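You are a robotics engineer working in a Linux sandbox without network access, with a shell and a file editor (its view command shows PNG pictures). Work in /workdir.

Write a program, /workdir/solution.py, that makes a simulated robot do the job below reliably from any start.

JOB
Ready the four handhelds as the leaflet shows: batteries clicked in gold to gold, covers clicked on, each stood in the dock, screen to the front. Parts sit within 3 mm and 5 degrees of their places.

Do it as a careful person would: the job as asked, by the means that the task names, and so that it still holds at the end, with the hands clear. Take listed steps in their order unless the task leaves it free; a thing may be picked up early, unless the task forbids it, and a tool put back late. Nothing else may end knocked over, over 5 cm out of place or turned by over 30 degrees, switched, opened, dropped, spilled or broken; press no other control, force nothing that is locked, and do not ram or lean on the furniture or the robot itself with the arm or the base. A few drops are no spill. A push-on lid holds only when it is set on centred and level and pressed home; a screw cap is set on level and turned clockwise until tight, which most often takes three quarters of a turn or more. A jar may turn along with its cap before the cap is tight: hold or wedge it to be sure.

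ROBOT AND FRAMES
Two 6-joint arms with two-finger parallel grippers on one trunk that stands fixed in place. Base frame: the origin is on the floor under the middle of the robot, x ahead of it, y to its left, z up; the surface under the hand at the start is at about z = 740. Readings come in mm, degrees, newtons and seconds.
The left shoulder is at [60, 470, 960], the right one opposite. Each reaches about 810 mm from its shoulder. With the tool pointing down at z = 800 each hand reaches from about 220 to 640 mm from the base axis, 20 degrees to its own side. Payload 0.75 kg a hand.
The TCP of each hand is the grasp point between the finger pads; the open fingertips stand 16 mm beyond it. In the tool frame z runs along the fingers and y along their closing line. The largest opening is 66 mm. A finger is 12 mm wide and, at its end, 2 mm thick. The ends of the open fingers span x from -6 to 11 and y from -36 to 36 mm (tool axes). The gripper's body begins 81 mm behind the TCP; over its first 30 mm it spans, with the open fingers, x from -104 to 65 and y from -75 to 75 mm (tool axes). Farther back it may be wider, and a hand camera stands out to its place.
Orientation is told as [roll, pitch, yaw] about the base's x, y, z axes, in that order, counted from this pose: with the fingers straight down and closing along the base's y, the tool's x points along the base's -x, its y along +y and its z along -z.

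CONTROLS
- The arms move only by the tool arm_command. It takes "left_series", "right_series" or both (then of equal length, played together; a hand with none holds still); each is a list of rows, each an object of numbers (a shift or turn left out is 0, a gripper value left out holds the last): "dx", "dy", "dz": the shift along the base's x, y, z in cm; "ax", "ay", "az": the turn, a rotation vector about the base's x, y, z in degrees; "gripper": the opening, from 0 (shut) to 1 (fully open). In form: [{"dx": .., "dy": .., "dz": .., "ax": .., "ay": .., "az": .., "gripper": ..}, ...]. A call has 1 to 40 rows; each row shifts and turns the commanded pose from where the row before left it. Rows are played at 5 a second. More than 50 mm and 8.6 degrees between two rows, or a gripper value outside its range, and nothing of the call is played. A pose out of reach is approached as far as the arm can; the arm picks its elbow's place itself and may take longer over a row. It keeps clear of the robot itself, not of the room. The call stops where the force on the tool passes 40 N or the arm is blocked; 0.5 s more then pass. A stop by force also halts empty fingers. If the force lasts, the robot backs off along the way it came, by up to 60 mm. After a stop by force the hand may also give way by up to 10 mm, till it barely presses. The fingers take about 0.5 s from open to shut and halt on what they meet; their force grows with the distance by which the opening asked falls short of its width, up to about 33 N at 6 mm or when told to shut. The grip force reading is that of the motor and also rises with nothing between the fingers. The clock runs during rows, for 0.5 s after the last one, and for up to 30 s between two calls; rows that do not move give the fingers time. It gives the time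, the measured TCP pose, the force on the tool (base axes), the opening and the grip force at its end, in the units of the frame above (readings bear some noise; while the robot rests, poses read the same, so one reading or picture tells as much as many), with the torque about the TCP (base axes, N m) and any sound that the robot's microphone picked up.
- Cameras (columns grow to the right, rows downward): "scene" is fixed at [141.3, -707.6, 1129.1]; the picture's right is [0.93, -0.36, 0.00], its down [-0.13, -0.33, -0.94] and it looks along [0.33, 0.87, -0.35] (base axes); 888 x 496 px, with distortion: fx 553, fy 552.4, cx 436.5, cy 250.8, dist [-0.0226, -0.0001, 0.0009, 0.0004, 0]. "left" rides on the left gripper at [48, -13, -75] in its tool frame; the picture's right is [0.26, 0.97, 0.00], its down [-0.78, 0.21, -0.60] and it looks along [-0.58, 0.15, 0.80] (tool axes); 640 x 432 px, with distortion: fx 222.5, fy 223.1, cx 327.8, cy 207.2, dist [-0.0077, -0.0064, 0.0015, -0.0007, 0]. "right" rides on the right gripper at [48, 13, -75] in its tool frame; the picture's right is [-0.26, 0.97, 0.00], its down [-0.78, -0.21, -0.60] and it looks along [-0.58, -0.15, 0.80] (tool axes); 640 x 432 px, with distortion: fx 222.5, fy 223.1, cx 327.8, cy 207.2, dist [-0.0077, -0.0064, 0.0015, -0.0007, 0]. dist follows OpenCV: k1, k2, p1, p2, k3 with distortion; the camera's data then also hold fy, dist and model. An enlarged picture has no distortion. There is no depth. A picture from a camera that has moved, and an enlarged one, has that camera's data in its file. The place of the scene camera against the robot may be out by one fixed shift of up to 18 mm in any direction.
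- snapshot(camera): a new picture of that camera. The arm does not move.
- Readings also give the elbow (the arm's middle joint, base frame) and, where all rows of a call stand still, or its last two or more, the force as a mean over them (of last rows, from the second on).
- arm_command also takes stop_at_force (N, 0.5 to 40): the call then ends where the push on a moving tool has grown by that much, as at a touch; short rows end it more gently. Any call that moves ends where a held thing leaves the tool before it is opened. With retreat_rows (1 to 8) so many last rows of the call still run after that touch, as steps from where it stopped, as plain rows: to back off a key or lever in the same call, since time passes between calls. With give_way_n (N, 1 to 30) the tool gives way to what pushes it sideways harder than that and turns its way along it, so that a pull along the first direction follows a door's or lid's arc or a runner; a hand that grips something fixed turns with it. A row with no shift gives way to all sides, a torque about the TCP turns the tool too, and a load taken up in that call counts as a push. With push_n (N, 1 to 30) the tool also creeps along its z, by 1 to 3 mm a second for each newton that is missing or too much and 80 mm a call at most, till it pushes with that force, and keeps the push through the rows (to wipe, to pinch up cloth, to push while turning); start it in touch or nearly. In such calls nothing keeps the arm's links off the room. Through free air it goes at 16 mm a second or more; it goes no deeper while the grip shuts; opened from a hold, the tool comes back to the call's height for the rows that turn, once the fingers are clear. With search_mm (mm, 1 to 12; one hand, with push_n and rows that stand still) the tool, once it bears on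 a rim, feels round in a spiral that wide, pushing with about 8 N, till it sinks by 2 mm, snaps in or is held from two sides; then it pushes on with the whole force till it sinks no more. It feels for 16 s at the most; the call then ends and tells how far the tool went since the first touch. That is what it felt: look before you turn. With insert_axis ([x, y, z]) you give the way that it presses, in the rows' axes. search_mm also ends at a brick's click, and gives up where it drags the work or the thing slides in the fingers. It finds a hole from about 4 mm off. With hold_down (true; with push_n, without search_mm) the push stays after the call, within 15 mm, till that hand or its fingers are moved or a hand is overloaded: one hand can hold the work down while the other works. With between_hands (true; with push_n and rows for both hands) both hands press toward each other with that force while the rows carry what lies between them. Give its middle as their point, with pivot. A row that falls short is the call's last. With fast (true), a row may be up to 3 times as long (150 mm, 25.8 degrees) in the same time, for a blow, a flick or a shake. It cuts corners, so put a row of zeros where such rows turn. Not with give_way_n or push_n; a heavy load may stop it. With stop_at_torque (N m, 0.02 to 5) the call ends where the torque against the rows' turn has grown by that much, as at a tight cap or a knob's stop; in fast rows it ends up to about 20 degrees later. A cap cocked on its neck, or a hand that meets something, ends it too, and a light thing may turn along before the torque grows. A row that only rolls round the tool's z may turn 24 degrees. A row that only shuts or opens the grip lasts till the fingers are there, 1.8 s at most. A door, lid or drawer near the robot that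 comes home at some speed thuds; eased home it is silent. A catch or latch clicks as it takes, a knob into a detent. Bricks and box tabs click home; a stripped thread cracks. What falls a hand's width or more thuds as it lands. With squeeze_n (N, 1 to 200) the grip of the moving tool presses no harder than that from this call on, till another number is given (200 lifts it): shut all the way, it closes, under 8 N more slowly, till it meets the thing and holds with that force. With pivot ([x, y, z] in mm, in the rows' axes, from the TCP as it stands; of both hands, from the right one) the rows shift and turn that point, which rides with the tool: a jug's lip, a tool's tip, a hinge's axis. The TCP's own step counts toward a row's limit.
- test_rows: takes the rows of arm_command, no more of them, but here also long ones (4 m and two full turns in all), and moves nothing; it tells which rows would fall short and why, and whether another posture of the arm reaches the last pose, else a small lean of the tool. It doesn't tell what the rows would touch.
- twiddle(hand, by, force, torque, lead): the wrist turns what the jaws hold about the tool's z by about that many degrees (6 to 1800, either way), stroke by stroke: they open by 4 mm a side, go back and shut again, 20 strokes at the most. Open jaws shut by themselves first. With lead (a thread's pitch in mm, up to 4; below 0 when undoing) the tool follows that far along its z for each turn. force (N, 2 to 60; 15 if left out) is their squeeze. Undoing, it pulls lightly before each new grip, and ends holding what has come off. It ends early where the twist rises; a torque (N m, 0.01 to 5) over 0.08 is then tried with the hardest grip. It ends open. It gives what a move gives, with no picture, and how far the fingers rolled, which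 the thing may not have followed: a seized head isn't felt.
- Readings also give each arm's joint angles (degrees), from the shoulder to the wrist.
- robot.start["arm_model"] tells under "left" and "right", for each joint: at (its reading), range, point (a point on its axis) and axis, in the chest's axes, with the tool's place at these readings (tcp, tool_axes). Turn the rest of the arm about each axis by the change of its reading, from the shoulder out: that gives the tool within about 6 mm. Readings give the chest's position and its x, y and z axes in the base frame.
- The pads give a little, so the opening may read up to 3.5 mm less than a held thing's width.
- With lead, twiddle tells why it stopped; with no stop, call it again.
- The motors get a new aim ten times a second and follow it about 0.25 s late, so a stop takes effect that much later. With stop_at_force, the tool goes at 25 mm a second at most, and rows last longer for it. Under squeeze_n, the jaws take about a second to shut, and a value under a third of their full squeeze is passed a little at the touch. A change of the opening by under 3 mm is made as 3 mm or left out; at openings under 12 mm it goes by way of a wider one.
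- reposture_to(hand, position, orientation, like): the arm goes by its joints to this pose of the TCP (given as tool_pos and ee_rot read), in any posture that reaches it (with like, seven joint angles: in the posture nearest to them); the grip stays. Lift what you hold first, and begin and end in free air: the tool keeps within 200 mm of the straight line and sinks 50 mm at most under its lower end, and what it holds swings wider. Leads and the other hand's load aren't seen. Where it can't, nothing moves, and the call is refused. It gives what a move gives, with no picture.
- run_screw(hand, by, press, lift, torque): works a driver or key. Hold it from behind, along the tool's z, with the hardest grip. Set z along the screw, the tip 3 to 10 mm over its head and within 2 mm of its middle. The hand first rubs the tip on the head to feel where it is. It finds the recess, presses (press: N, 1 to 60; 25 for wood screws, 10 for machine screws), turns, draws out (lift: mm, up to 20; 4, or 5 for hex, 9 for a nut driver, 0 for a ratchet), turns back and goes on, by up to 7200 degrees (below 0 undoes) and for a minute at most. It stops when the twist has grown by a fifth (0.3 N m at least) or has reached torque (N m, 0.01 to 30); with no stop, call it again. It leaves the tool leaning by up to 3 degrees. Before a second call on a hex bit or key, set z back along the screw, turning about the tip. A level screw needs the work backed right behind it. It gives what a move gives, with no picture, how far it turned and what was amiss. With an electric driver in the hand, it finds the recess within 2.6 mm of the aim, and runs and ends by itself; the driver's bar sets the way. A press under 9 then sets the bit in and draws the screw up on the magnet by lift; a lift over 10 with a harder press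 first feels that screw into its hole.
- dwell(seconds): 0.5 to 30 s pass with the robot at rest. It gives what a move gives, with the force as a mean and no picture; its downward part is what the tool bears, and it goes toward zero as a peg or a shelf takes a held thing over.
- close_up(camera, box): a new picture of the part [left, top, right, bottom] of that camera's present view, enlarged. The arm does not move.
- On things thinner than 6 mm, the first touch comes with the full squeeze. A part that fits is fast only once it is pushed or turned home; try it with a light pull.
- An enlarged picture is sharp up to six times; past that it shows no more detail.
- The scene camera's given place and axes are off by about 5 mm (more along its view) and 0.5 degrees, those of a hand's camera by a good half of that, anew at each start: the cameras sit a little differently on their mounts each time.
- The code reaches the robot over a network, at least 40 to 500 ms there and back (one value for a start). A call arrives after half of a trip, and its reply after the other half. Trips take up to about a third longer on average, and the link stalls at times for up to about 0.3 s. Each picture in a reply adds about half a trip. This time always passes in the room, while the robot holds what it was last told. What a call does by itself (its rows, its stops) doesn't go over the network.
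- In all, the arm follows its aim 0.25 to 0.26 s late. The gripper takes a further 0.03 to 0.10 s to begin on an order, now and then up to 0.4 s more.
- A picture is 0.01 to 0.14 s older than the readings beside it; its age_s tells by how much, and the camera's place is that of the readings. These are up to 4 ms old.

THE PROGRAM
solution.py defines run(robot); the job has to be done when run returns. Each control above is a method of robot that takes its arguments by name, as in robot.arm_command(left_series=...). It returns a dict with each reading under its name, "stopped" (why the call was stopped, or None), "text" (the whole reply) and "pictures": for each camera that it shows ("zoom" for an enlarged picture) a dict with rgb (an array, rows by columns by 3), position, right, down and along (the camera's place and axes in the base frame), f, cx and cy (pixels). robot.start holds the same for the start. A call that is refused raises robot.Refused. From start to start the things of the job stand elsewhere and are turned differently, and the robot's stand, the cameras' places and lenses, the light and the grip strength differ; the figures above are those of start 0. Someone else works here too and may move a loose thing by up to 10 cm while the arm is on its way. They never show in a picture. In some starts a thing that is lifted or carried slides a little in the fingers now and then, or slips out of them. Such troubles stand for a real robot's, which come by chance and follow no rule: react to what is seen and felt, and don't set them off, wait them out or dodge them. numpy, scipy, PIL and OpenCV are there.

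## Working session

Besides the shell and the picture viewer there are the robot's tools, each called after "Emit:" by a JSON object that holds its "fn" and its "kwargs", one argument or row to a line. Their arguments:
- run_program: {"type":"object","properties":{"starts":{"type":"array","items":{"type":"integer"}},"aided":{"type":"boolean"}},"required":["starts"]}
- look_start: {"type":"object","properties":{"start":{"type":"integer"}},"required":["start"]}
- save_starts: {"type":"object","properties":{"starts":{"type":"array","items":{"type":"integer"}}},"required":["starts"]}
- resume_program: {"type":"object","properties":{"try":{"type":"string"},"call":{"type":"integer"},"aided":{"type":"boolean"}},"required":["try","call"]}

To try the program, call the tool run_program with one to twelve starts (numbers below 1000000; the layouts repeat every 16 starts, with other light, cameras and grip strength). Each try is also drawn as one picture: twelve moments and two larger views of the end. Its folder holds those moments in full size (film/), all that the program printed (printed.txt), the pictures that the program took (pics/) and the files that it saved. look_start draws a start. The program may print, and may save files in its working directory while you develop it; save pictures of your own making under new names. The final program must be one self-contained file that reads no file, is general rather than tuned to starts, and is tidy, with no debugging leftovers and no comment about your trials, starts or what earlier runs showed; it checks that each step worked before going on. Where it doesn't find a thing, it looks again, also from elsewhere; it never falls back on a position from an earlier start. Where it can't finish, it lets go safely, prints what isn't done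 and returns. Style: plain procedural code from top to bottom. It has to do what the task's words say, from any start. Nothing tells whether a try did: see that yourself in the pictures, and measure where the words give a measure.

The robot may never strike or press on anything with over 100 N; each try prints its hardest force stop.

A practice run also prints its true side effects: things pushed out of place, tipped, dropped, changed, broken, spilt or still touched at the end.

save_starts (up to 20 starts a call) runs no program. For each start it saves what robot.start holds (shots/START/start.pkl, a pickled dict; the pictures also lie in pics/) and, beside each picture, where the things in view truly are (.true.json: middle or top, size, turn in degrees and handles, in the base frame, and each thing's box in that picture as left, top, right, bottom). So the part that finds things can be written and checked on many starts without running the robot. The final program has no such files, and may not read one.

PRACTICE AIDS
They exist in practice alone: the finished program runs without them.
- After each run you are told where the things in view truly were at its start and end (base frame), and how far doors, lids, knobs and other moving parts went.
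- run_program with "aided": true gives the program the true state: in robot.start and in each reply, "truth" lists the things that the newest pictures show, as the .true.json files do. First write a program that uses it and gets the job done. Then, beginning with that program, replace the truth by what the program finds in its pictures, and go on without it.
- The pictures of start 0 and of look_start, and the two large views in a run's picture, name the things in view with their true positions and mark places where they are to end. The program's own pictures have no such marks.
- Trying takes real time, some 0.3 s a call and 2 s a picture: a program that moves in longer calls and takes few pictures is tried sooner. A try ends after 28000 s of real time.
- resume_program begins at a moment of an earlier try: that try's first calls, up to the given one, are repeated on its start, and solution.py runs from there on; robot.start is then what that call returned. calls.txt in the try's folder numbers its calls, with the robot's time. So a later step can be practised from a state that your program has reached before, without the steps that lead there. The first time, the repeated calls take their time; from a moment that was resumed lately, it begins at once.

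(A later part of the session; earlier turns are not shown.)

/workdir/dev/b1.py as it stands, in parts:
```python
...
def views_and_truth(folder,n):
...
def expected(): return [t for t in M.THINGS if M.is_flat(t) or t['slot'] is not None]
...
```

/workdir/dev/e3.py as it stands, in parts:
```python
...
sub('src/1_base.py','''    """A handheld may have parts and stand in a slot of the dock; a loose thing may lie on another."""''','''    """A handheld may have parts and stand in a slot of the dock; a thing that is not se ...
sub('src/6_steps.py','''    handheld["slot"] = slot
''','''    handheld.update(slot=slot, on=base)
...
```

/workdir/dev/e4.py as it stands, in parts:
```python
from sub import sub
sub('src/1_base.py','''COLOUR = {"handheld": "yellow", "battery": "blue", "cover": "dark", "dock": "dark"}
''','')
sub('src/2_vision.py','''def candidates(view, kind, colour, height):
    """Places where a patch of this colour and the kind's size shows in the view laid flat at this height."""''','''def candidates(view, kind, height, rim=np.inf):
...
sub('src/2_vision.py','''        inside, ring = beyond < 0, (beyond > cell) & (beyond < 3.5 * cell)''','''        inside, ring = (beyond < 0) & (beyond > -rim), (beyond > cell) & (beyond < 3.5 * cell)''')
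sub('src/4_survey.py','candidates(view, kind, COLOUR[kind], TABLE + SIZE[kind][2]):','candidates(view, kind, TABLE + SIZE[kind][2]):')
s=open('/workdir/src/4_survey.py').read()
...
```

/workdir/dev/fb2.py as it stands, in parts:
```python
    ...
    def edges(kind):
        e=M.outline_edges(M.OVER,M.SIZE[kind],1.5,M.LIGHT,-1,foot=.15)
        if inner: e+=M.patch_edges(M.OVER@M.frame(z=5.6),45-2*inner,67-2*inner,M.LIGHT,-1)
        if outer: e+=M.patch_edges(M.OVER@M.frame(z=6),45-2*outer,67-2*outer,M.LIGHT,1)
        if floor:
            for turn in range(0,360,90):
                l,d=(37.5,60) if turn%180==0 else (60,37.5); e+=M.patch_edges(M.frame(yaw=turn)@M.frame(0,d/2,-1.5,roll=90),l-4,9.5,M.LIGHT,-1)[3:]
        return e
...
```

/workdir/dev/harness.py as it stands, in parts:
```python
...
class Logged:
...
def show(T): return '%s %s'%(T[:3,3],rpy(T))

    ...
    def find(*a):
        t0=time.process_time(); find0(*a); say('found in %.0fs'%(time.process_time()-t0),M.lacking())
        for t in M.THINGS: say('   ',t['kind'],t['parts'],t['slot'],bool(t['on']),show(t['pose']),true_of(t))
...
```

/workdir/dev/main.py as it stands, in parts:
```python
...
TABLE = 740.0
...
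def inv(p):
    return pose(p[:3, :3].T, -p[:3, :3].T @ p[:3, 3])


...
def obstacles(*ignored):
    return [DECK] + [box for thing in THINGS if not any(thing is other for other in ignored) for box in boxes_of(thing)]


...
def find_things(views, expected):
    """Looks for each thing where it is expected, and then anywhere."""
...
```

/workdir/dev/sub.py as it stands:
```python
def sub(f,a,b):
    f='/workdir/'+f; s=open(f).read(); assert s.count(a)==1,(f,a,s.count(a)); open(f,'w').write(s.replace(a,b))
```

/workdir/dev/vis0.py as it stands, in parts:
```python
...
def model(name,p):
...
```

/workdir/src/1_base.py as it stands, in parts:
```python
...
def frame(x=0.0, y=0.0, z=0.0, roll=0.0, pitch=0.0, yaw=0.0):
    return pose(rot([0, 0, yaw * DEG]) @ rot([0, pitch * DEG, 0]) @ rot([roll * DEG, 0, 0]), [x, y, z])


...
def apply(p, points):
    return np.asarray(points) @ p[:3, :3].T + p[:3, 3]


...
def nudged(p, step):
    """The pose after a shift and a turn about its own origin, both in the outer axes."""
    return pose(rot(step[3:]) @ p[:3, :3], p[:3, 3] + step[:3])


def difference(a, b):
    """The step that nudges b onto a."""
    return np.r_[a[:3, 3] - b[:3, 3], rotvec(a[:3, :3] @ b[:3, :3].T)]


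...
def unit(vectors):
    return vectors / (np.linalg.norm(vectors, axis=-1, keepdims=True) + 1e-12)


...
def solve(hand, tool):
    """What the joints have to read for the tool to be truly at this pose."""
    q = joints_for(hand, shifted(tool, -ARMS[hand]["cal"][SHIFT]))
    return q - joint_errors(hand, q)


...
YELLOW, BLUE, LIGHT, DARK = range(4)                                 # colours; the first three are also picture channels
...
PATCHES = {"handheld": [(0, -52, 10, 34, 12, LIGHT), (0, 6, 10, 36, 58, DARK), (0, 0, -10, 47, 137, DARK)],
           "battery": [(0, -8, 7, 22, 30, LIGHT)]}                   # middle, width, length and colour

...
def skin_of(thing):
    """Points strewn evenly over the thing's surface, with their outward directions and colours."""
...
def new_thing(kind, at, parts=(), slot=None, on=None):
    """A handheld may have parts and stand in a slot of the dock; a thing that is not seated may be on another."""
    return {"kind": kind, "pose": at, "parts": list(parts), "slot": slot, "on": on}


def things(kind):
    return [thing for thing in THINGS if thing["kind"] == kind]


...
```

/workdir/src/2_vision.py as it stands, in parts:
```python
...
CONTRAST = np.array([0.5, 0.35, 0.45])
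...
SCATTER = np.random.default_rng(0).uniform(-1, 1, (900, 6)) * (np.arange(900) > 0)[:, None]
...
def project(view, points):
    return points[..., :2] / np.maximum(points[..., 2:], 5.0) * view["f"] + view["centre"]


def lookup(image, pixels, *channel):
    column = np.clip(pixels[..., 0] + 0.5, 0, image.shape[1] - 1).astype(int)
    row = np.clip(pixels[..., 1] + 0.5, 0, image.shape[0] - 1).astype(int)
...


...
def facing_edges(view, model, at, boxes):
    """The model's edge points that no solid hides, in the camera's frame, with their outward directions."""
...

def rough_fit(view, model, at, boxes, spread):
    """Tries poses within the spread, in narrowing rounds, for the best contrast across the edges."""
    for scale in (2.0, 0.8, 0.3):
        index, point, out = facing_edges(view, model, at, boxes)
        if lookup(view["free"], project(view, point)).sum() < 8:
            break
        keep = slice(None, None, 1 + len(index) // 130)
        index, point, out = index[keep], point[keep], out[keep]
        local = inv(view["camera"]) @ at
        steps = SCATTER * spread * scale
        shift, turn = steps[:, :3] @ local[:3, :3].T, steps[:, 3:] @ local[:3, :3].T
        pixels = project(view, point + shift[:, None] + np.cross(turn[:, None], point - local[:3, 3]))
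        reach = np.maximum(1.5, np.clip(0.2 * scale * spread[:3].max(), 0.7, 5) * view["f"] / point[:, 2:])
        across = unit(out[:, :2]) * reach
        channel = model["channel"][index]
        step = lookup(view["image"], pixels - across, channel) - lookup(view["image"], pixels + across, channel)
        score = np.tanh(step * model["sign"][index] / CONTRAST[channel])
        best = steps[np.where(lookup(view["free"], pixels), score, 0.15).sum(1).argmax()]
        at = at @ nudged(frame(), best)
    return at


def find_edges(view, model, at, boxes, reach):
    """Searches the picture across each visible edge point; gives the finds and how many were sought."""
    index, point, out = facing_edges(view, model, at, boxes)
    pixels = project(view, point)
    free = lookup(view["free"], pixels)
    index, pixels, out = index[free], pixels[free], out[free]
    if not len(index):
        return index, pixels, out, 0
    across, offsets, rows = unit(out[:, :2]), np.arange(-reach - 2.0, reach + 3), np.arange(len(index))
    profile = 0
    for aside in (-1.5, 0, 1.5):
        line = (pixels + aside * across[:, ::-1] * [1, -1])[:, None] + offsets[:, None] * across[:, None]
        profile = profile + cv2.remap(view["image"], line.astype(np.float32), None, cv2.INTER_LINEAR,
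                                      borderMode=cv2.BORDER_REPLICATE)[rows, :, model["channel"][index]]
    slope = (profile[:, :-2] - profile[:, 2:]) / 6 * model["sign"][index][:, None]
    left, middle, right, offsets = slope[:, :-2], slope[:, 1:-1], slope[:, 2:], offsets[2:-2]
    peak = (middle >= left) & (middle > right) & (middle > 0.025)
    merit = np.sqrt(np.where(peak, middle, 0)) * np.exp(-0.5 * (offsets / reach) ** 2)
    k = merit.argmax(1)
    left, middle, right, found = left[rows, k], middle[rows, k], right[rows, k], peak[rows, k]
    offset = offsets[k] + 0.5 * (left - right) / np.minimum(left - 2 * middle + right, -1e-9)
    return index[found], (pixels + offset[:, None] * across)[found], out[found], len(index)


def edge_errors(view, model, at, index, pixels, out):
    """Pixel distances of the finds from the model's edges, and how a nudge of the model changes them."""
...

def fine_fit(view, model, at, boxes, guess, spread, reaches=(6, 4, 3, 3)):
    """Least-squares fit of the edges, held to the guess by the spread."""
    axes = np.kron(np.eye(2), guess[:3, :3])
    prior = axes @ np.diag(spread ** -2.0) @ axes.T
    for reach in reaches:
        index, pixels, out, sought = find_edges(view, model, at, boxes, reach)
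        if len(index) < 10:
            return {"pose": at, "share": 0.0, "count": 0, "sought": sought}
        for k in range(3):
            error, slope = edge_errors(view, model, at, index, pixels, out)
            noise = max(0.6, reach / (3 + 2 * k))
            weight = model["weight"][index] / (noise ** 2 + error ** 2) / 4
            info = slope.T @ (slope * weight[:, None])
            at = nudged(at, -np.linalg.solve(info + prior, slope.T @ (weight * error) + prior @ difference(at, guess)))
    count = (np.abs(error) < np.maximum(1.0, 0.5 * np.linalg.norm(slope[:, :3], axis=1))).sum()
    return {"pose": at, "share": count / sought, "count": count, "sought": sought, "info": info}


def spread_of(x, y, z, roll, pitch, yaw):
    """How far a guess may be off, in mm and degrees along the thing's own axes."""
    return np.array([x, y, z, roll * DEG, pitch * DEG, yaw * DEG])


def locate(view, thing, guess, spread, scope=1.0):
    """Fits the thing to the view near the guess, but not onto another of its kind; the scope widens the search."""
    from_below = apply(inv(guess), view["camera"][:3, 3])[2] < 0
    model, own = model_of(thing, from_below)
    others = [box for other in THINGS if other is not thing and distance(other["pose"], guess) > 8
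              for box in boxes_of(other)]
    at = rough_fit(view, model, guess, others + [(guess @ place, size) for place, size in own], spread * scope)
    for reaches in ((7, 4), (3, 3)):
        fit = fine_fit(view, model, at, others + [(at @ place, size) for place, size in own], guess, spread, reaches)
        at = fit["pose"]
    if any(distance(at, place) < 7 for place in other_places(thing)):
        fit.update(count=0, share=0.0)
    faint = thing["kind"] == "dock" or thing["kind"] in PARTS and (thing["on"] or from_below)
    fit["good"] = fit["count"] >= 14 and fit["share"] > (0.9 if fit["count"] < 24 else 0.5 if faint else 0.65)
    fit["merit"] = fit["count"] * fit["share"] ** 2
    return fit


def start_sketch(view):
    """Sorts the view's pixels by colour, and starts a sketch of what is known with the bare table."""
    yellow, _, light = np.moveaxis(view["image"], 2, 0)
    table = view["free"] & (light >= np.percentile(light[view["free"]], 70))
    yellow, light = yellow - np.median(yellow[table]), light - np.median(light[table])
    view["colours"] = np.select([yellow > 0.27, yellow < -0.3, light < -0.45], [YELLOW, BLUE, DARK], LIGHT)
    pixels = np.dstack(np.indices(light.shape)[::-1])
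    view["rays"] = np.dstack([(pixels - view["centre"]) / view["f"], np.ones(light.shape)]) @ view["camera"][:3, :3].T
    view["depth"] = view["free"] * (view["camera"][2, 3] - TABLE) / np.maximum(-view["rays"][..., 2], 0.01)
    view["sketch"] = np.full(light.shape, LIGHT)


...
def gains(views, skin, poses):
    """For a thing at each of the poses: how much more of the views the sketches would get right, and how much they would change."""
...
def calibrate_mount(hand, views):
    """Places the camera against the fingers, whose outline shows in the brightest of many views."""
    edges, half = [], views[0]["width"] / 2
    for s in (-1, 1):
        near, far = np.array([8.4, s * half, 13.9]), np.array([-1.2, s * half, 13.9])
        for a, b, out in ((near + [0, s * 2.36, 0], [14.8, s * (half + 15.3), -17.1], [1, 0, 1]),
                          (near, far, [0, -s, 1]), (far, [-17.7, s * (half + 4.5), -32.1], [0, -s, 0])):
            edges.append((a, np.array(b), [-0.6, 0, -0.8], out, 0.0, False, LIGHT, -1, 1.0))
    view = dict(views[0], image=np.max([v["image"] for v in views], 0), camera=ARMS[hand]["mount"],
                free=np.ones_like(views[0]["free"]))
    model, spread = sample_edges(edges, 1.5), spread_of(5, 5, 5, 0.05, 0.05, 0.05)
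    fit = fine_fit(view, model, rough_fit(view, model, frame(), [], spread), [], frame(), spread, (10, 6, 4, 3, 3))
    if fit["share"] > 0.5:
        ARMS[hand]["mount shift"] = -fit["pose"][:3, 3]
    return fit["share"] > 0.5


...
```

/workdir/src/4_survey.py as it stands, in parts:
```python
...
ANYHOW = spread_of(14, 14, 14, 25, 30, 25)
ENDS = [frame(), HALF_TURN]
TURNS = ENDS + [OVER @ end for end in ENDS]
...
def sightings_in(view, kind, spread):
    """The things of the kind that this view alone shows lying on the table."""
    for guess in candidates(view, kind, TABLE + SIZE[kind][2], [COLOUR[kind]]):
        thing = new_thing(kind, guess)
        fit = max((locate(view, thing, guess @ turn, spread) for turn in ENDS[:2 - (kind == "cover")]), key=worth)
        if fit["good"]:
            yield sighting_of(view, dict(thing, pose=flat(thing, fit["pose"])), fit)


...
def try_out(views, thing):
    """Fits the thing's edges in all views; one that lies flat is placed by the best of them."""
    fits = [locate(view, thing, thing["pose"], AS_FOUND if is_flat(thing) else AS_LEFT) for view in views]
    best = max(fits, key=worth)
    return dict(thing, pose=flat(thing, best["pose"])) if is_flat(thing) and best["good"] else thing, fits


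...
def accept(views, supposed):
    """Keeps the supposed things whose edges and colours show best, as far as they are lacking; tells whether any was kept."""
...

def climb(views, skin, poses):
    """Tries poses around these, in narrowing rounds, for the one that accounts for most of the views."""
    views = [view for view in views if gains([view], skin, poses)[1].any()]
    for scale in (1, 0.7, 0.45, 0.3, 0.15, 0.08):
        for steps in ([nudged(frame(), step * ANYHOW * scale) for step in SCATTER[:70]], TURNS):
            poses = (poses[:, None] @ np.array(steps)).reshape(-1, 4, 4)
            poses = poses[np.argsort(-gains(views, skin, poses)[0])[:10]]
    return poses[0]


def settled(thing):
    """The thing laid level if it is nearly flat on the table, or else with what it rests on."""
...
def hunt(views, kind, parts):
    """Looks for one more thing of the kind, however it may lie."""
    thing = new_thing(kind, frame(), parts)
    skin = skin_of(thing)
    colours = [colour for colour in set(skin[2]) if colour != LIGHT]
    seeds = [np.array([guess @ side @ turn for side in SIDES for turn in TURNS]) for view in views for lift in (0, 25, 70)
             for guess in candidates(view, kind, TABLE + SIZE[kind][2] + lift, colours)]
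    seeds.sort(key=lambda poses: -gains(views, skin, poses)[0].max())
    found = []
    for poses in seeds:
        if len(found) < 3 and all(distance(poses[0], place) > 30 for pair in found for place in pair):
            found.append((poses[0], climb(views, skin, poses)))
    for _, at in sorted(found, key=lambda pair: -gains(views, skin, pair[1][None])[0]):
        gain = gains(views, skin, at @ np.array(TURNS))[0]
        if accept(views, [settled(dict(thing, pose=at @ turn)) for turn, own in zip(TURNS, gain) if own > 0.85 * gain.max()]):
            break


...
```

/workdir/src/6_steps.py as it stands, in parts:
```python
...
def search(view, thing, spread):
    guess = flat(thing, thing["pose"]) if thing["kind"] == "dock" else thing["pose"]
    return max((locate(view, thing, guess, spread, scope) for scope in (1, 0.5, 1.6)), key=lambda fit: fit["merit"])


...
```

View /workdir/dev/v.png

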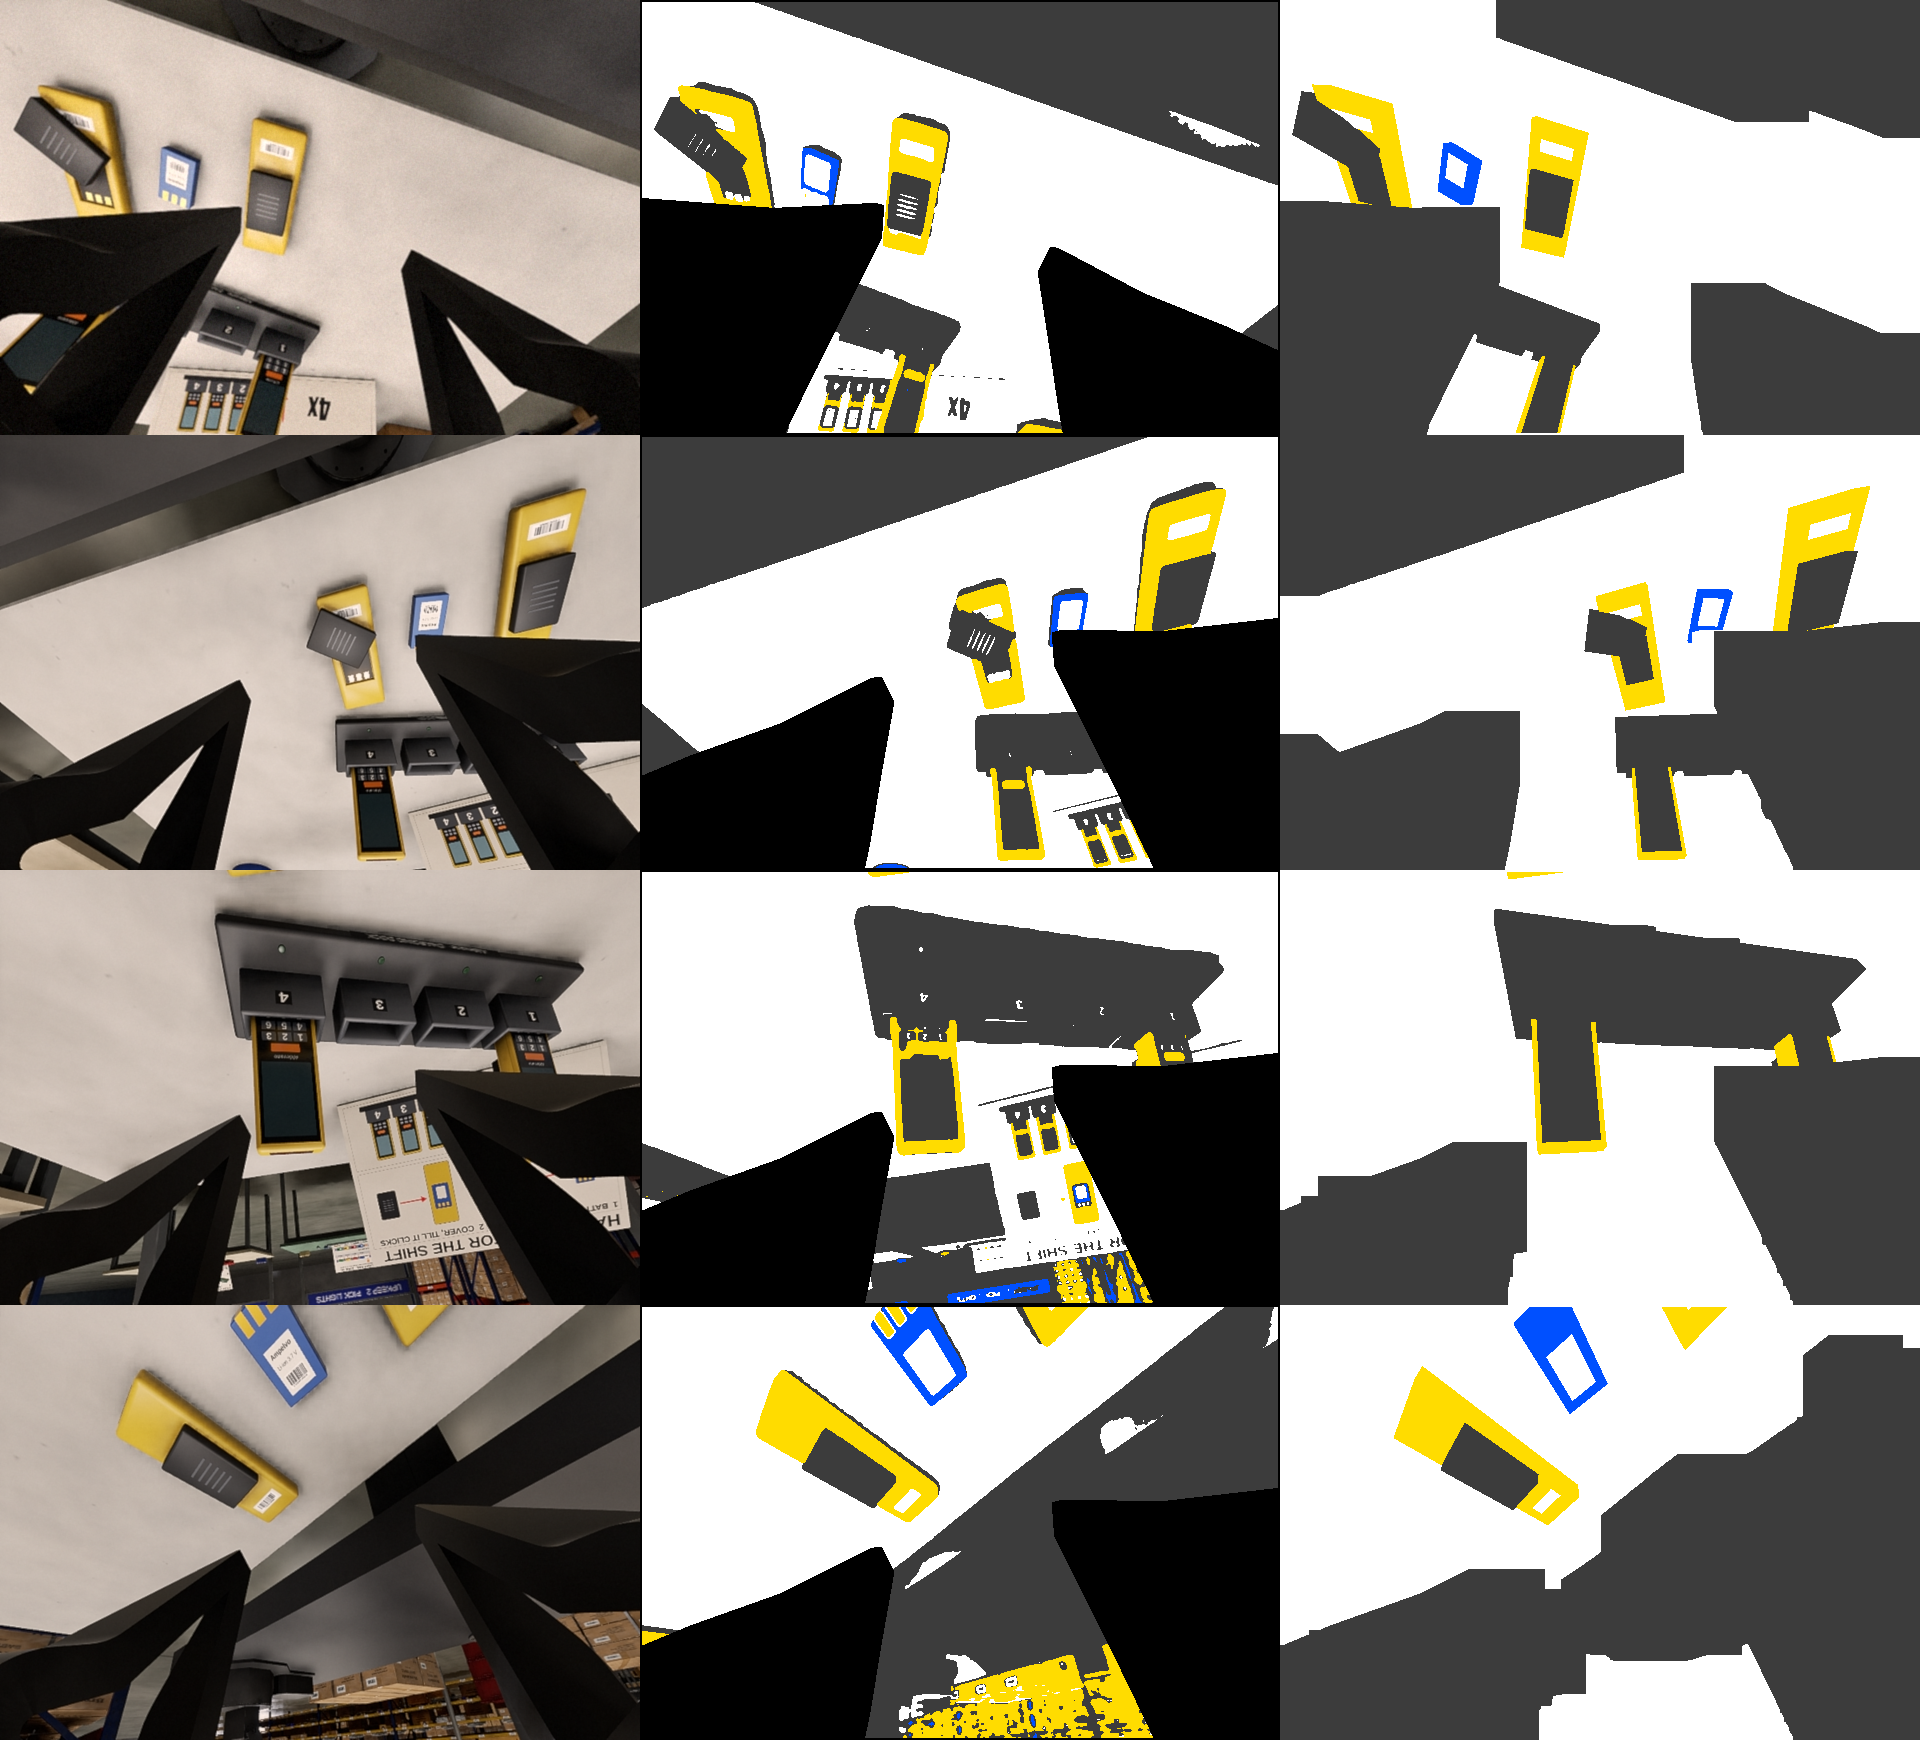

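```bash
cd /workdir && python3 - <<'P'
import sys; sys.path.insert(0,'dev')
from sub import sub
sub('src/2_vision.py','[yellow > 0.27, yellow < -0.3, light < -0.45]','[yellow > 0.27, yellow < 0.11 * light - 0.14, light < -0.45]')
sub('src/1_base.py','"battery": [(0, -8, 7, 22, 30, LIGHT)]}                   #','"battery": [(0, -8, 7, 23, 31, LIGHT), (0, 23, 7, 27, 12, LIGHT)]}     #')
P
python3 dev/build.py; cd dev; cat > b3.py <<'P'
from b2 import *
f,n=sys.argv[1].split(':'); V,truth=views_and_truth('/workdir/runs/'+f,int(n)); E=expected(); V=V[:14]
h0=M.hunt; M.hunt=lambda *a:None
M.find_things(V,E); kind=sys.argv[2]; t=M.new_thing(kind,M.frame(*map(float,sys.argv[3:9]))); skin=M.skin_of(t)
print([(x['name'],x['centre'],x['tilt'],x['yaw']) for x in truth if x['name'] in ('handheld',)]); print([show(h['pose']) for h in M.things('handheld')])
for ax in range(6):
    steps=np.linspace(-12,12,13); P=np.array([M.nudged(t['pose'],np.eye(6)[ax]*s*(1 if ax<3 else 2*M.DEG)) for s in steps])
    g,c=M.gains(V,skin,P); print(ax,np.round(g*1e5).astype(int))
print([np.round(np.array(M.gains([v],skin,t['pose'][None])).ravel()*1e5).astype(int).tolist() for v in V])
print([(f['count'],round(float(f['share']),2)) for f in [M.locate(v,t,t['pose'],M.AS_LEFT) for v in V]])
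P
python3 b3.py 041_start203:1331 cover 328.5 -130 766 0 0 142; python3 b3.py 041_start203:1331 battery 339 -29 747 0 0 -99;  python3 b3.py 041_start198:1019 battery 330 13 756 0 -143 -89
```

```text
1740 lines
[('handheld', [525.0, -131.0, 838.0], 105, 77.0), ('handheld', [326.0, 80.0, 750.0], 0, -90.0), ('handheld', [582.0, 128.0, 838.0], 105, 77.0), ('handheld', [353.0, -117.0, 750.0], 0, -90.0)]
['[329.2  79.  750. ] [  0.    0.  -90.7]', '[ 355.5 -119.4  750. ] [  0.    0.  -90.5]', '[ 526.4 -134.4  838.5] [104.9  -0.2  77.8]', '[587.6 126.3 838.3] [104.7  -0.4  77.1]']
0 [226 263 320 384 417 393 400 377 357 297 242 202 173]
1 [210 237 275 347 365 372 400 401 371 325 281 245 193]
2 [288 356 384 390 399 416 400 383 381 336 324 272 222]
3 [416 408 428 408 403 404 400 399 396 374 352 333 321]
4 [324 338 351 373 393 389 400 404 413 404 401 384 368]
5 [322 333 335 366 370 398 400 392 378 360 334 329 337]
[[0, 0], [0, 0], [0, 0], [0, 0], [173, 227], [0, 0], [118, 132], [0, 0], [0, 0], [0, 0], [1, 14], [108, 128], [0, 0], [0, 0]]
[(0, 0.0), (0, 0.0), (0, 0.0), (0, 0.0), (np.int64(116), 0.96), (0, 0.0), (np.int64(111), 0.92), (0, 0.0), (0, 0.0), (0, 0.0), (np.int64(86), 0.91), (np.int64(153), 0.98), (0, 0.0), (0, 0.0)]
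[('handheld', [525.0, -131.0, 838.0], 105, 77.0), ('handheld', [326.0, 80.0, 750.0], 0, -90.0), ('handheld', [582.0, 128.0, 838.0], 105, 77.0), ('handheld', [353.0, -117.0, 750.0], 0, -90.0)]
['[329.2  79.  750. ] [  0.    0.  -90.7]', '[ 355.5 -119.4  750. ] [  0.    0.  -90.5]', '[ 526.4 -134.4  838.5] [104.9  -0.2  77.8]', '[587.6 126.3 838.3] [104.7  -0.4  77.1]']
0 [ 13 111 229 316 464 486 597 515 472 374 312 225 203]
1 [-221 -159  -67   76  234  453  597  514  260   36  -87 -188 -276]
2 [298 349 425 469 532 610 597 549 467 387 297 222 154]
3 [438 452 492 539 548 585 597 587 565 563 543 508 475]
4 [390 420 455 520 545 598 597 586 586 577 531 497 449]
5 [243 315 397 465 549 583 597 563 465 396 313 279 233]
[[0, 0], [0, 0], [8, 12], [0, 0], [81, 115], [0, 0], [204, 234], [0, 0], [0, 0], [-2, 4], [0, 0], [63, 77], [0, 0], [243, 267]]
[(0, 0.0), (0, 0.0), (np.int64(18), 0.53), (0, 0.0), (np.int64(86), 0.75), (0, 0.0), (np.int64(88), 0.72), (0, 0.0), (0, 0.0), (0, 0.0), (0, 0.0), (np.int64(64), 0.82), (0, 0.0), (np.int64(86), 0.83)]
[('handheld', [330.0, 203.0, 750.0], 0, -112.0), ('handheld', [305.0, 57.0, 750.0], 0, -89.0), ('handheld', [349.0, -35.0, 750.0], 0, -91.0), ('handheld', [346.0, -112.0, 750.0], 0, -91.0)]
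['[327.1 202.6 750. ] [   0.     0.  -111.8]', '[346.8 -35.3 750. ] [  0.    0.  -90.5]', '[303.7  57.6 750. ] [  0.    0.  -88.7]', '[ 343.8 -111.9  750. ] [  0.    0.  -90.9]']
0 [ 860  923  966 1009 1056 1063 1046 1023  993  944  877  772  673]
1 [ 683  780  825  883  947 1012 1046  987  867  761  634  528  440]
2 [ 873  922  954  990 1018 1040 1046 1051 1045 1018  978  942  893]
3 [1023 1034 1038 1030 1048 1037 1046 1054 1024  986  953  926  881]
4 [ 953  982  997 1017 1045 1040 1046 1071 1061 1045 1020  986  957]
5 [ 894  918  950  951 1003 1051 1046 1020  976  958  904  886  851]
[[0, 0], [0, 0], [0, 0], [0, 0], [129, 140], [0, 0], [400, 461], [0, 0], [0, 0], [0, 0], [0, 0], [181, 201], [0, 0], [336, 400]]
[(0, 0.0), (0, 0.0), (0, 0.0), (0, 0.0), (np.int64(39), 0.89), (0, 0.0), (np.int64(38), 0.79), (0, 0.0), (0, 0.0), (0, 0.0), (0, 0.0), (np.int64(32), 0.97), (0, 0.0), (np.int64(26), 0.93)]
```

```bash
cd /workdir && python3 - <<'P'
import sys; sys.path.insert(0,'dev')
from sub import sub
s=open('src/2_vision.py').read()
a=s.index('def rough_fit('); b=s.index('def find_edges(')
s=s[:a]+'''def contrasts(view, model, at, boxes, steps):
    """The contrast across the model's edges after each of these steps, which are in its own axes."""
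    index, point, out = facing_edges(view, model, at, boxes)
    if lookup(view["free"], project(view, point)).sum() < 8:
        return np.zeros(len(steps))
    keep = slice(None, None, 1 + len(index) // 130)
    index, point, out = index[keep], point[keep], out[keep]
    local = inv(view["camera"]) @ at
    shift, turn = steps[:, :3] @ local[:3, :3].T, steps[:, 3:] @ local[:3, :3].T
    pixels = project(view, point + shift[:, None] + np.cross(turn[:, None], point - local[:3, 3]))
    across = unit(out[:, :2]) * np.maximum(1.5, np.clip(0.2 * shift_of(steps), 0.7, 5) * view["f"] / point[:, 2:])
    channel = model["channel"][index]
    step = lookup(view["image"], pixels - across, channel) - lookup(view["image"], pixels + across, channel)
    return np.where(lookup(view["free"], pixels), np.tanh(step * model["sign"][index] / CONTRAST[channel]), 0.15).sum(1)


def rough_fit(views, model, at, boxes, spread):
    """Tries poses within the spread, in narrowing rounds, for the best contrast across the edges."""
    for scale in (2.0, 0.8, 0.3):
        steps = SCATTER * spread * scale
        at = at @ nudged(frame(), steps[sum(contrasts(view, model, at, boxes, steps) for view in views).argmax()])
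    return at


'''.replace('shift_of(steps)','steps[:, :3].max()')+s[b:]
a=s.index('def fine_fit('); b=s.index('def spread_of(')
s=s[:a]+'''def fine_fit(views, model, at, boxes, guess, spread, reaches):
    """Least-squares fit of the edges, held to the guess by the spread."""
    axes = np.kron(np.eye(2), guess[:3, :3])
    prior = axes @ np.diag(spread ** -2.0) @ axes.T
    for reach in reaches:
        finds = [find_edges(view, model, at, boxes, reach) for view in views]
        index, sought = np.concatenate([find[0] for find in finds]), sum(find[3] for find in finds)
        if len(index) < 10:
            return {"pose": at, "share": 0.0, "count": 0}
        for k in range(3):
            errors = [edge_errors(view, model, at, *find[:3]) for view, find in zip(views, finds)]
            error, slope = map(np.concatenate, zip(*errors))
            noise = max(0.6, reach / (3 + 2 * k))
            weight = model["weight"][index] / (noise ** 2 + error ** 2) / 4
            info = slope.T @ (slope * weight[:, None])
            at = nudged(at, -np.linalg.solve(info + prior, slope.T @ (weight * error) + prior @ difference(at, guess)))
    count = (np.abs(error) < np.maximum(1.0, 0.5 * np.linalg.norm(slope[:, :3], axis=1))).sum()
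    return {"pose": at, "share": count / sought, "count": count, "info": info}


'''+s[b:]
open('src/2_vision.py','w').write(s)
sub('src/2_vision.py','''def locate(view, thing, guess, spread, scope=1.0):
    """Fits the thing to the view near the guess, but not onto another of its kind; the scope widens the search."""
    from_below = apply(inv(guess), view["camera"][:3, 3])[2] < 0
''','''def locate(views, thing, guess, spread, scope=1.0):
    """Fits the thing to the views near the guess, but not onto another of its kind; the scope widens the search."""
    from_below = all(apply(inv(guess), view["camera"][:3, 3])[2] < 0 for view in views)
''')
sub('src/2_vision.py','at = rough_fit(view, model, guess','at = rough_fit(views, model, guess')
sub('src/2_vision.py','fit = fine_fit(view, model, at, others','fit = fine_fit(views, model, at, others')
sub('src/2_vision.py','fine_fit(view, model, rough_fit(view, model,','fine_fit([view], model, rough_fit([view], model,')
sub('src/4_survey.py','locate(view, thing, guess @ turn','locate([view], thing, guess @ turn')
sub('src/4_survey.py','locate(view, thing, thing["pose"], AS_F','locate([view], thing, thing["pose"], AS_F')
sub('src/6_steps.py','locate(view, thing','locate([view], thing')
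sub('src/4_survey.py','''        gain = gains(views, skin, at @ np.array(TURNS))[0]
        if accept(views, [settled(dict(thing, pose=at @ turn)) for turn, own in zip(TURNS, gain) if own > 0.85 * gain.max()]):
''','''        gain, near = gains(views, skin, at @ np.array(TURNS))[0], showing(views, skin, at[None])
        fits = [locate(near, thing, at @ turn, ROUGHLY) for turn, own in zip(TURNS, gain) if own > 0.75 * gain.max()]
        if accept(views, [settled(dict(thing, pose=fit["pose"])) for fit in fits]):
''')
sub('src/4_survey.py','''def climb(''','''def showing(views, skin, poses):
    return [view for view in views if gains([view], skin, poses)[1].any()]


def climb(''')
sub('src/4_survey.py','''    views = [view for view in views if gains([view], skin, poses)[1].any()]
''','''    views = showing(views, skin, poses)
''')
sub('src/4_survey.py','ENDS = [','ROUGHLY = spread_of(4, 4, 5, 8, 12, 7)\nENDS = [')
P
python3 dev/build.py; cd dev;  (python3 b1.py 041_start208:194 041_start193:1147 041_start198:422,1019 > /tmp/a.txt 2>&1 &  python3 b1.py 041_start200:477,1354 041_start203:1331,1526 > /tmp/b.txt 2>&1; wait); cat /tmp/a.txt /tmp/b.txt | sed 's/  */ /g'
```

```text
1750 lines
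041_start208 194 14 17s []
 ok battery0 on=None [484.4 82.1 757.6] [26.6 87.1 48.2] d[ 5.4 0.1 -0.4] tilt 87/90 true [479.0, 82.0, 758.0] yaw 22/-160.0
041_start193 1147 28 27s []
 ok battery0 on=handheld [284.4 86.2 792.8] [ 60.3 89.3 177.6] d[5.4 0.2 1.8] tilt 90/90 true [279.0, 86.0, 791.0] yaw 117/-107.0
 ok cover0 on=None [ 302.4 -206. 746.2] [180. 0. -74.] d[5.4 0. 0.2] tilt 180/180 true [297.0, -206.0, 746.0] yaw 106/106.0
041_start198 422 14 13s []
 WRONG battery0 on=handheld [326.8 13.8 752.4] [-179.9 -15.5 91. ] d[-5.2 0.8 -3.6] tilt 165/143 true [332.0, 13.0, 756.0] yaw -89/-89.0
041_start198 1019 28 42s [('cover', []), ('cover', [])]
 second []
 ok battery0 on=handheld [328. 12.3 755.5] [-179.7 -35.9 91.1] d[-4. -0.7 -0.5] tilt 144/143 true [332.0, 13.0, 756.0] yaw -89/-89.0
 ok cover0 on=handheld [ 369.1 -185.5 758.6] [ -1.8 2.7 -135.5] d[-2.9 -0.5 -0.4] tilt 3/0 true [372.0, -185.0, 759.0] yaw -135/-136.0
041_start200 477 14 25s []
 WRONG battery0 on=handheld [262.3 177. 760.4] [ 170.3 -3.2 -171.6] d[ 2.3 -2. 3.4] tilt 170/159 true [260.0, 179.0, 757.0] yaw 8/7.0
041_start200 1354 14 13s []
041_start203 1331 14 22s []
 ok cover0 on=handheld [ 327.6 -129.6 765.7] [ -1.1 -0.7 141.4] d[ 1.6 -1.6 -0.3] tilt 1/0 true [326.0, -128.0, 766.0] yaw 141/-38.0
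041_start203 1526 14 42s [('handheld', []), ('battery', []), ('cover', [])]
```

```bash
cd /workdir && python3 - <<'P'
import sys; sys.path.insert(0,'dev')
from sub import sub
sub('src/4_survey.py','''def climb(''','''def sunk(points, poses):
    """For each of the poses, the share of the points that it puts into the table or a known thing."""
    placed = points @ poses[:, :3, :3].swapaxes(1, 2) + poses[:, None, :3, 3]
    inside = placed[..., 2] < TABLE - 1
    for at, size in obstacles():
        inside |= (np.abs(apply(inv(at), placed)) < size / 2 - 1.5).all(2)
    return inside.mean(1)


def climb(''')
sub('src/4_survey.py','''            poses = poses[np.argsort(-gains(views, skin, poses)[0])[:10]]''','''            merit = gains(views, skin, poses)[0] * np.exp(-3 * sunk(skin[0][::4], poses))
            poses = poses[np.argsort(-merit)[:10]]''')
P
python3 dev/build.py; cd dev;  (python3 b2.py 041_start198:422 > /tmp/a.txt 2>&1; python3 b2.py 041_start200:477 >> /tmp/a.txt 2>&1 ) &  ALL=1 python3 b2.py 041_start203:1526 4 6 11 13 > /tmp/b.txt 2>&1; wait; cat /tmp/a.txt /tmp/b.txt | sed 's/  */ /g' | cut -c1-200
```

```text
1760 lines
 climb 428 [328. 12. 749.3] -> [327.1 13. 749.8] [-179.4 1.6 -87.5] gain 1081 agr 0.95 2.6s
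 climb 428 [ 764. -488. 819.3] -> [ 792.8 -485. 802.7] [-75.3 29.5 -94.3] gain 185 agr 0.80 3.2s
 climb 428 [ 764. -528. 819.3] -> [ 774.8 -498.3 807.2] [ -86.5 52.9 -105.7] gain 146 agr 0.68 2.4s
 try battery [327.9 13.2 755. ] [179.7 26.8 -89.3] worth 30 sum 60 agr 0.94
 try battery [327.3 13.4 753.7] [-179.7 -22. 90.7] worth 30 sum 92 agr 0.91
[]
 WRONG battery0 on=handheld [327.3 13.4 753.7] [-179.7 -22. 90.7] d[-4.7 0.4 -2.3] tilt 158/143 true [332.0, 13.0, 756.0] yaw -89/-89.0
[('battery', [256.0, 326.0, 747.0], 0), ('battery cover', [283.0, -225.0, 746.0], 0), ('battery', [336.0, 200.0, 762.0], 0), ('battery cover', [312.0, -324.0, 746.0], 0), ('battery', [332.0, 13.0, 756
 climb 428 [208. 376. 749.3] -> [207.4 374.7 749.3] [ 2.3 -0.4 35. ] gain 671 agr 0.83 2.6s
 climb 428 [264. 176. 749.3] -> [264.4 177. 756. ] [-161.3 -0.9 7.1] gain 637 agr 0.87 3.3s
 climb 428 [264. 216. 749.3] -> [261. 182. 768.6] [134.1 5.6 1. ] gain 491 agr 0.81 2.8s
 try battery [207.4 374.1 747. ] [ 0. 0. 36.6] worth 51 sum 110 agr 0.78
 climb 428 [264. 176. 749.3] -> [264.4 177. 756. ] [-161.3 -0.9 7.1] gain 637 agr 0.87 3.1s
 climb 428 [264. 216. 749.3] -> [261. 182. 768.6] [134.1 5.6 1. ] gain 491 agr 0.81 2.9s
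 climb 428 [ 752. -484. 819.3] -> [ 775.6 -484.2 789.9] [159.9 77.1 152.3] gain 410 agr 0.87 2.8s
 try battery [262.3 177.6 758.4] [-164. -11.6 5. ] worth 50 sum 79 agr 0.89
 try battery [262.3 177.3 759.2] [ 166.3 -2.7 -171.3] worth 55 sum 84 agr 0.79
[]
 ok battery0 on=handheld [262.3 177.3 759.2] [ 166.3 -2.7 -171.3] d[ 2.3 -1.7 2.2] tilt 166/159 true [260.0, 179.0, 757.0] yaw 8/7.0
[('battery', [260.0, 179.0, 757.0], 159), ('battery cover', [242.0, -241.0, 746.0], 0), ('battery', [205.0, 376.0, 747.0], 0), ('battery cover', [265.0, -356.0, 746.0], 0), ('battery', [278.0, 93.0, 7
 try dock [542.2 -2.4 749. ] [ 0. 0. -102.9] worth 185 sum 580 agr 0.94
 try handheld [ 528.8 -137.5 837.1] [104.4 -0.9 78.8] worth 88 sum 124 agr 0.64
 try handheld [589.5 124.4 838.6] [105.2 0.5 77.3] worth 78 sum 78 agr 0.71
 try handheld [329.1 79.2 750. ] [ 0. 0. -90.7] worth 311 sum 1010 agr 0.71
 try handheld [ 354.1 -116.5 750. ] [ 0. 0. -90.4] worth 19 sum 38 agr 0.50
 try battery [ 359.9 -115.8 747. ] [ 0. 0. -90.2] worth 0 sum 0 agr 0.25
 try cover [ 322. -150.8 746.2] [ 0. 0. 140.9] worth 0 sum 0 agr -0.08
 climb 397 [ 352. -120. 753.3] -> [ 357.1 -118.2 751.5] [ 0.8 -4.3 -90.1] gain 494 agr 0.51 4.2s
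 climb 397 [796. 520. 753.3] -> [794.9 502.4 773.3] [ 14.3 -62.6 162.9] gain 156 agr 0.71 2.8s
 climb 397 [784. 476. 823.3] -> [794.6 486.8 800. ] [-95.8 77.5 107.3] gain 161 agr 0.72 2.9s
 try handheld [ 356.2 -117.3 750. ] [ 0. 0. -90.5] worth 19 sum 38 agr 0.53
 try handheld [ 356.2 -117.3 750. ] [ 0. 0. 89.5] worth 19 sum 36 agr 0.42
 try handheld [803.4 491.5 792.2] [-36.6 59.5 178.5] worth 16 sum 16 agr 0.72
 try handheld [801.2 490.9 793.4] [ 43.8 -63.7 -8.5] worth 0 sum 0 agr 0.70
 try handheld [797. 504. 769.1] [ -1. -63.3 177.2] worth 0 sum 0 agr 0.66
 try handheld [801.1 508.2 772.6] [ -2. 30. -10.2] worth 46 sum 143 agr 0.72
 try handheld [801.7 504.4 777. ] [-179.1 40.4 -0.8] worth 0 sum 0 agr 0.84
 climb 428 [ 368. -120. 774.3] -> [ 363.4 -124.9 768.8] [-170.3 -1.7 -69.6] gain 584 agr 0.50 3.0s
 climb 428 [ 340. -116. 749.3] -> [ 359.7 -124.5 770.7] [171.5 -10. -91.4] gain 522 agr 0.46 3.2s
 climb 428 [ 380. -104. 749.3] -> [ 365.4 -125.4 768. ] [-162.8 -12.8 -64.6] gain 535 agr 0.45 3.5s
 try battery [ 360.8 -122.8 773.3] [169.8 4.6 -80.3] worth 0 sum 0 agr 0.43
 try battery [ 370. -121. 771.7] [-168.5 -4.6 97.9] worth 13 sum 13 agr 0.35
 try battery [ 361.6 -119.6 765.8] [-149.5 -19.6 -81.9] worth 0 sum 0 agr 0.25
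 try battery [ 367.2 -126.4 767.1] [162.9 1.2 126.1] worth 12 sum 12 agr 0.37
 try battery [ 368.5 -118.1 776.4] [158.5 4.5 -96.1] worth 26 sum 91 agr 0.44
 climb 380 [ 332. -120. 773.3] -> [ 338.3 -127.9 758.5] [ 9.5 -5.8 153. ] gain 538 agr 0.58 2.6s
 climb 380 [ 180. -436. 748.3] -> [ 194.2 -428.3 775.8] [ 172.7 -86. -172.3] gain 426 agr 0.97 1.8s
 climb 380 [ 208. -404. 818.3] -> [ 201.5 -407.3 817.5] [ 64.2 -66.4 123.9] gain 522 agr 0.75 2.2s
 try cover [ 340. -120.1 772.5] [ 6. -18.8 144.5] worth 0 sum 0 agr 0.55
 try cover [ 335.4 -123.2 766.3] [-10.6 16.2 -29.3] worth 0 sum 0 agr 0.49
 try cover [ 332.8 -124.2 763.9] [-166.5 -8.8 157.3] worth 0 sum 0 agr 0.51
 try cover [ 198.5 -407.5 817.8] [101.4 -67.9 79.1] worth 16 sum 16 agr 0.88
 try cover [ 195.2 -428.7 763.6] [-154.8 -89.4 154.3] worth 0 sum 0 agr 0.91
 try cover [ 195.6 -437.4 764. ] [ 81.5 86.4 -98.2] worth 14 sum 14 agr 0.94
 try cover [ 196.2 -431. 768.3] [136.8 83.5 139.6] worth 0 sum 0 agr 0.97
 try cover [ 196.4 -431. 769.9] [-150.3 -84.5 -26.5] worth 0 sum 0 agr 0.90
[('battery', []), ('cover', [])]
 WRONG handheld0 on=None [801.1 508.2 772.6] [ -2. 30. -10.2] d[219.1 380.2 -65.4] tilt 30/105 true [582.0, 128.0, 838.0] yaw -9/77.0
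[('battery', [367.0, -116.0, 777.0], 21), ('battery cover', [338.0, -119.0, 773.0], 21), ('battery', [538.0, -134.0, 841.0], 105), ('battery cover', [542.0, -135.0, 840.0], 105), ('battery', [332.0, 8
```

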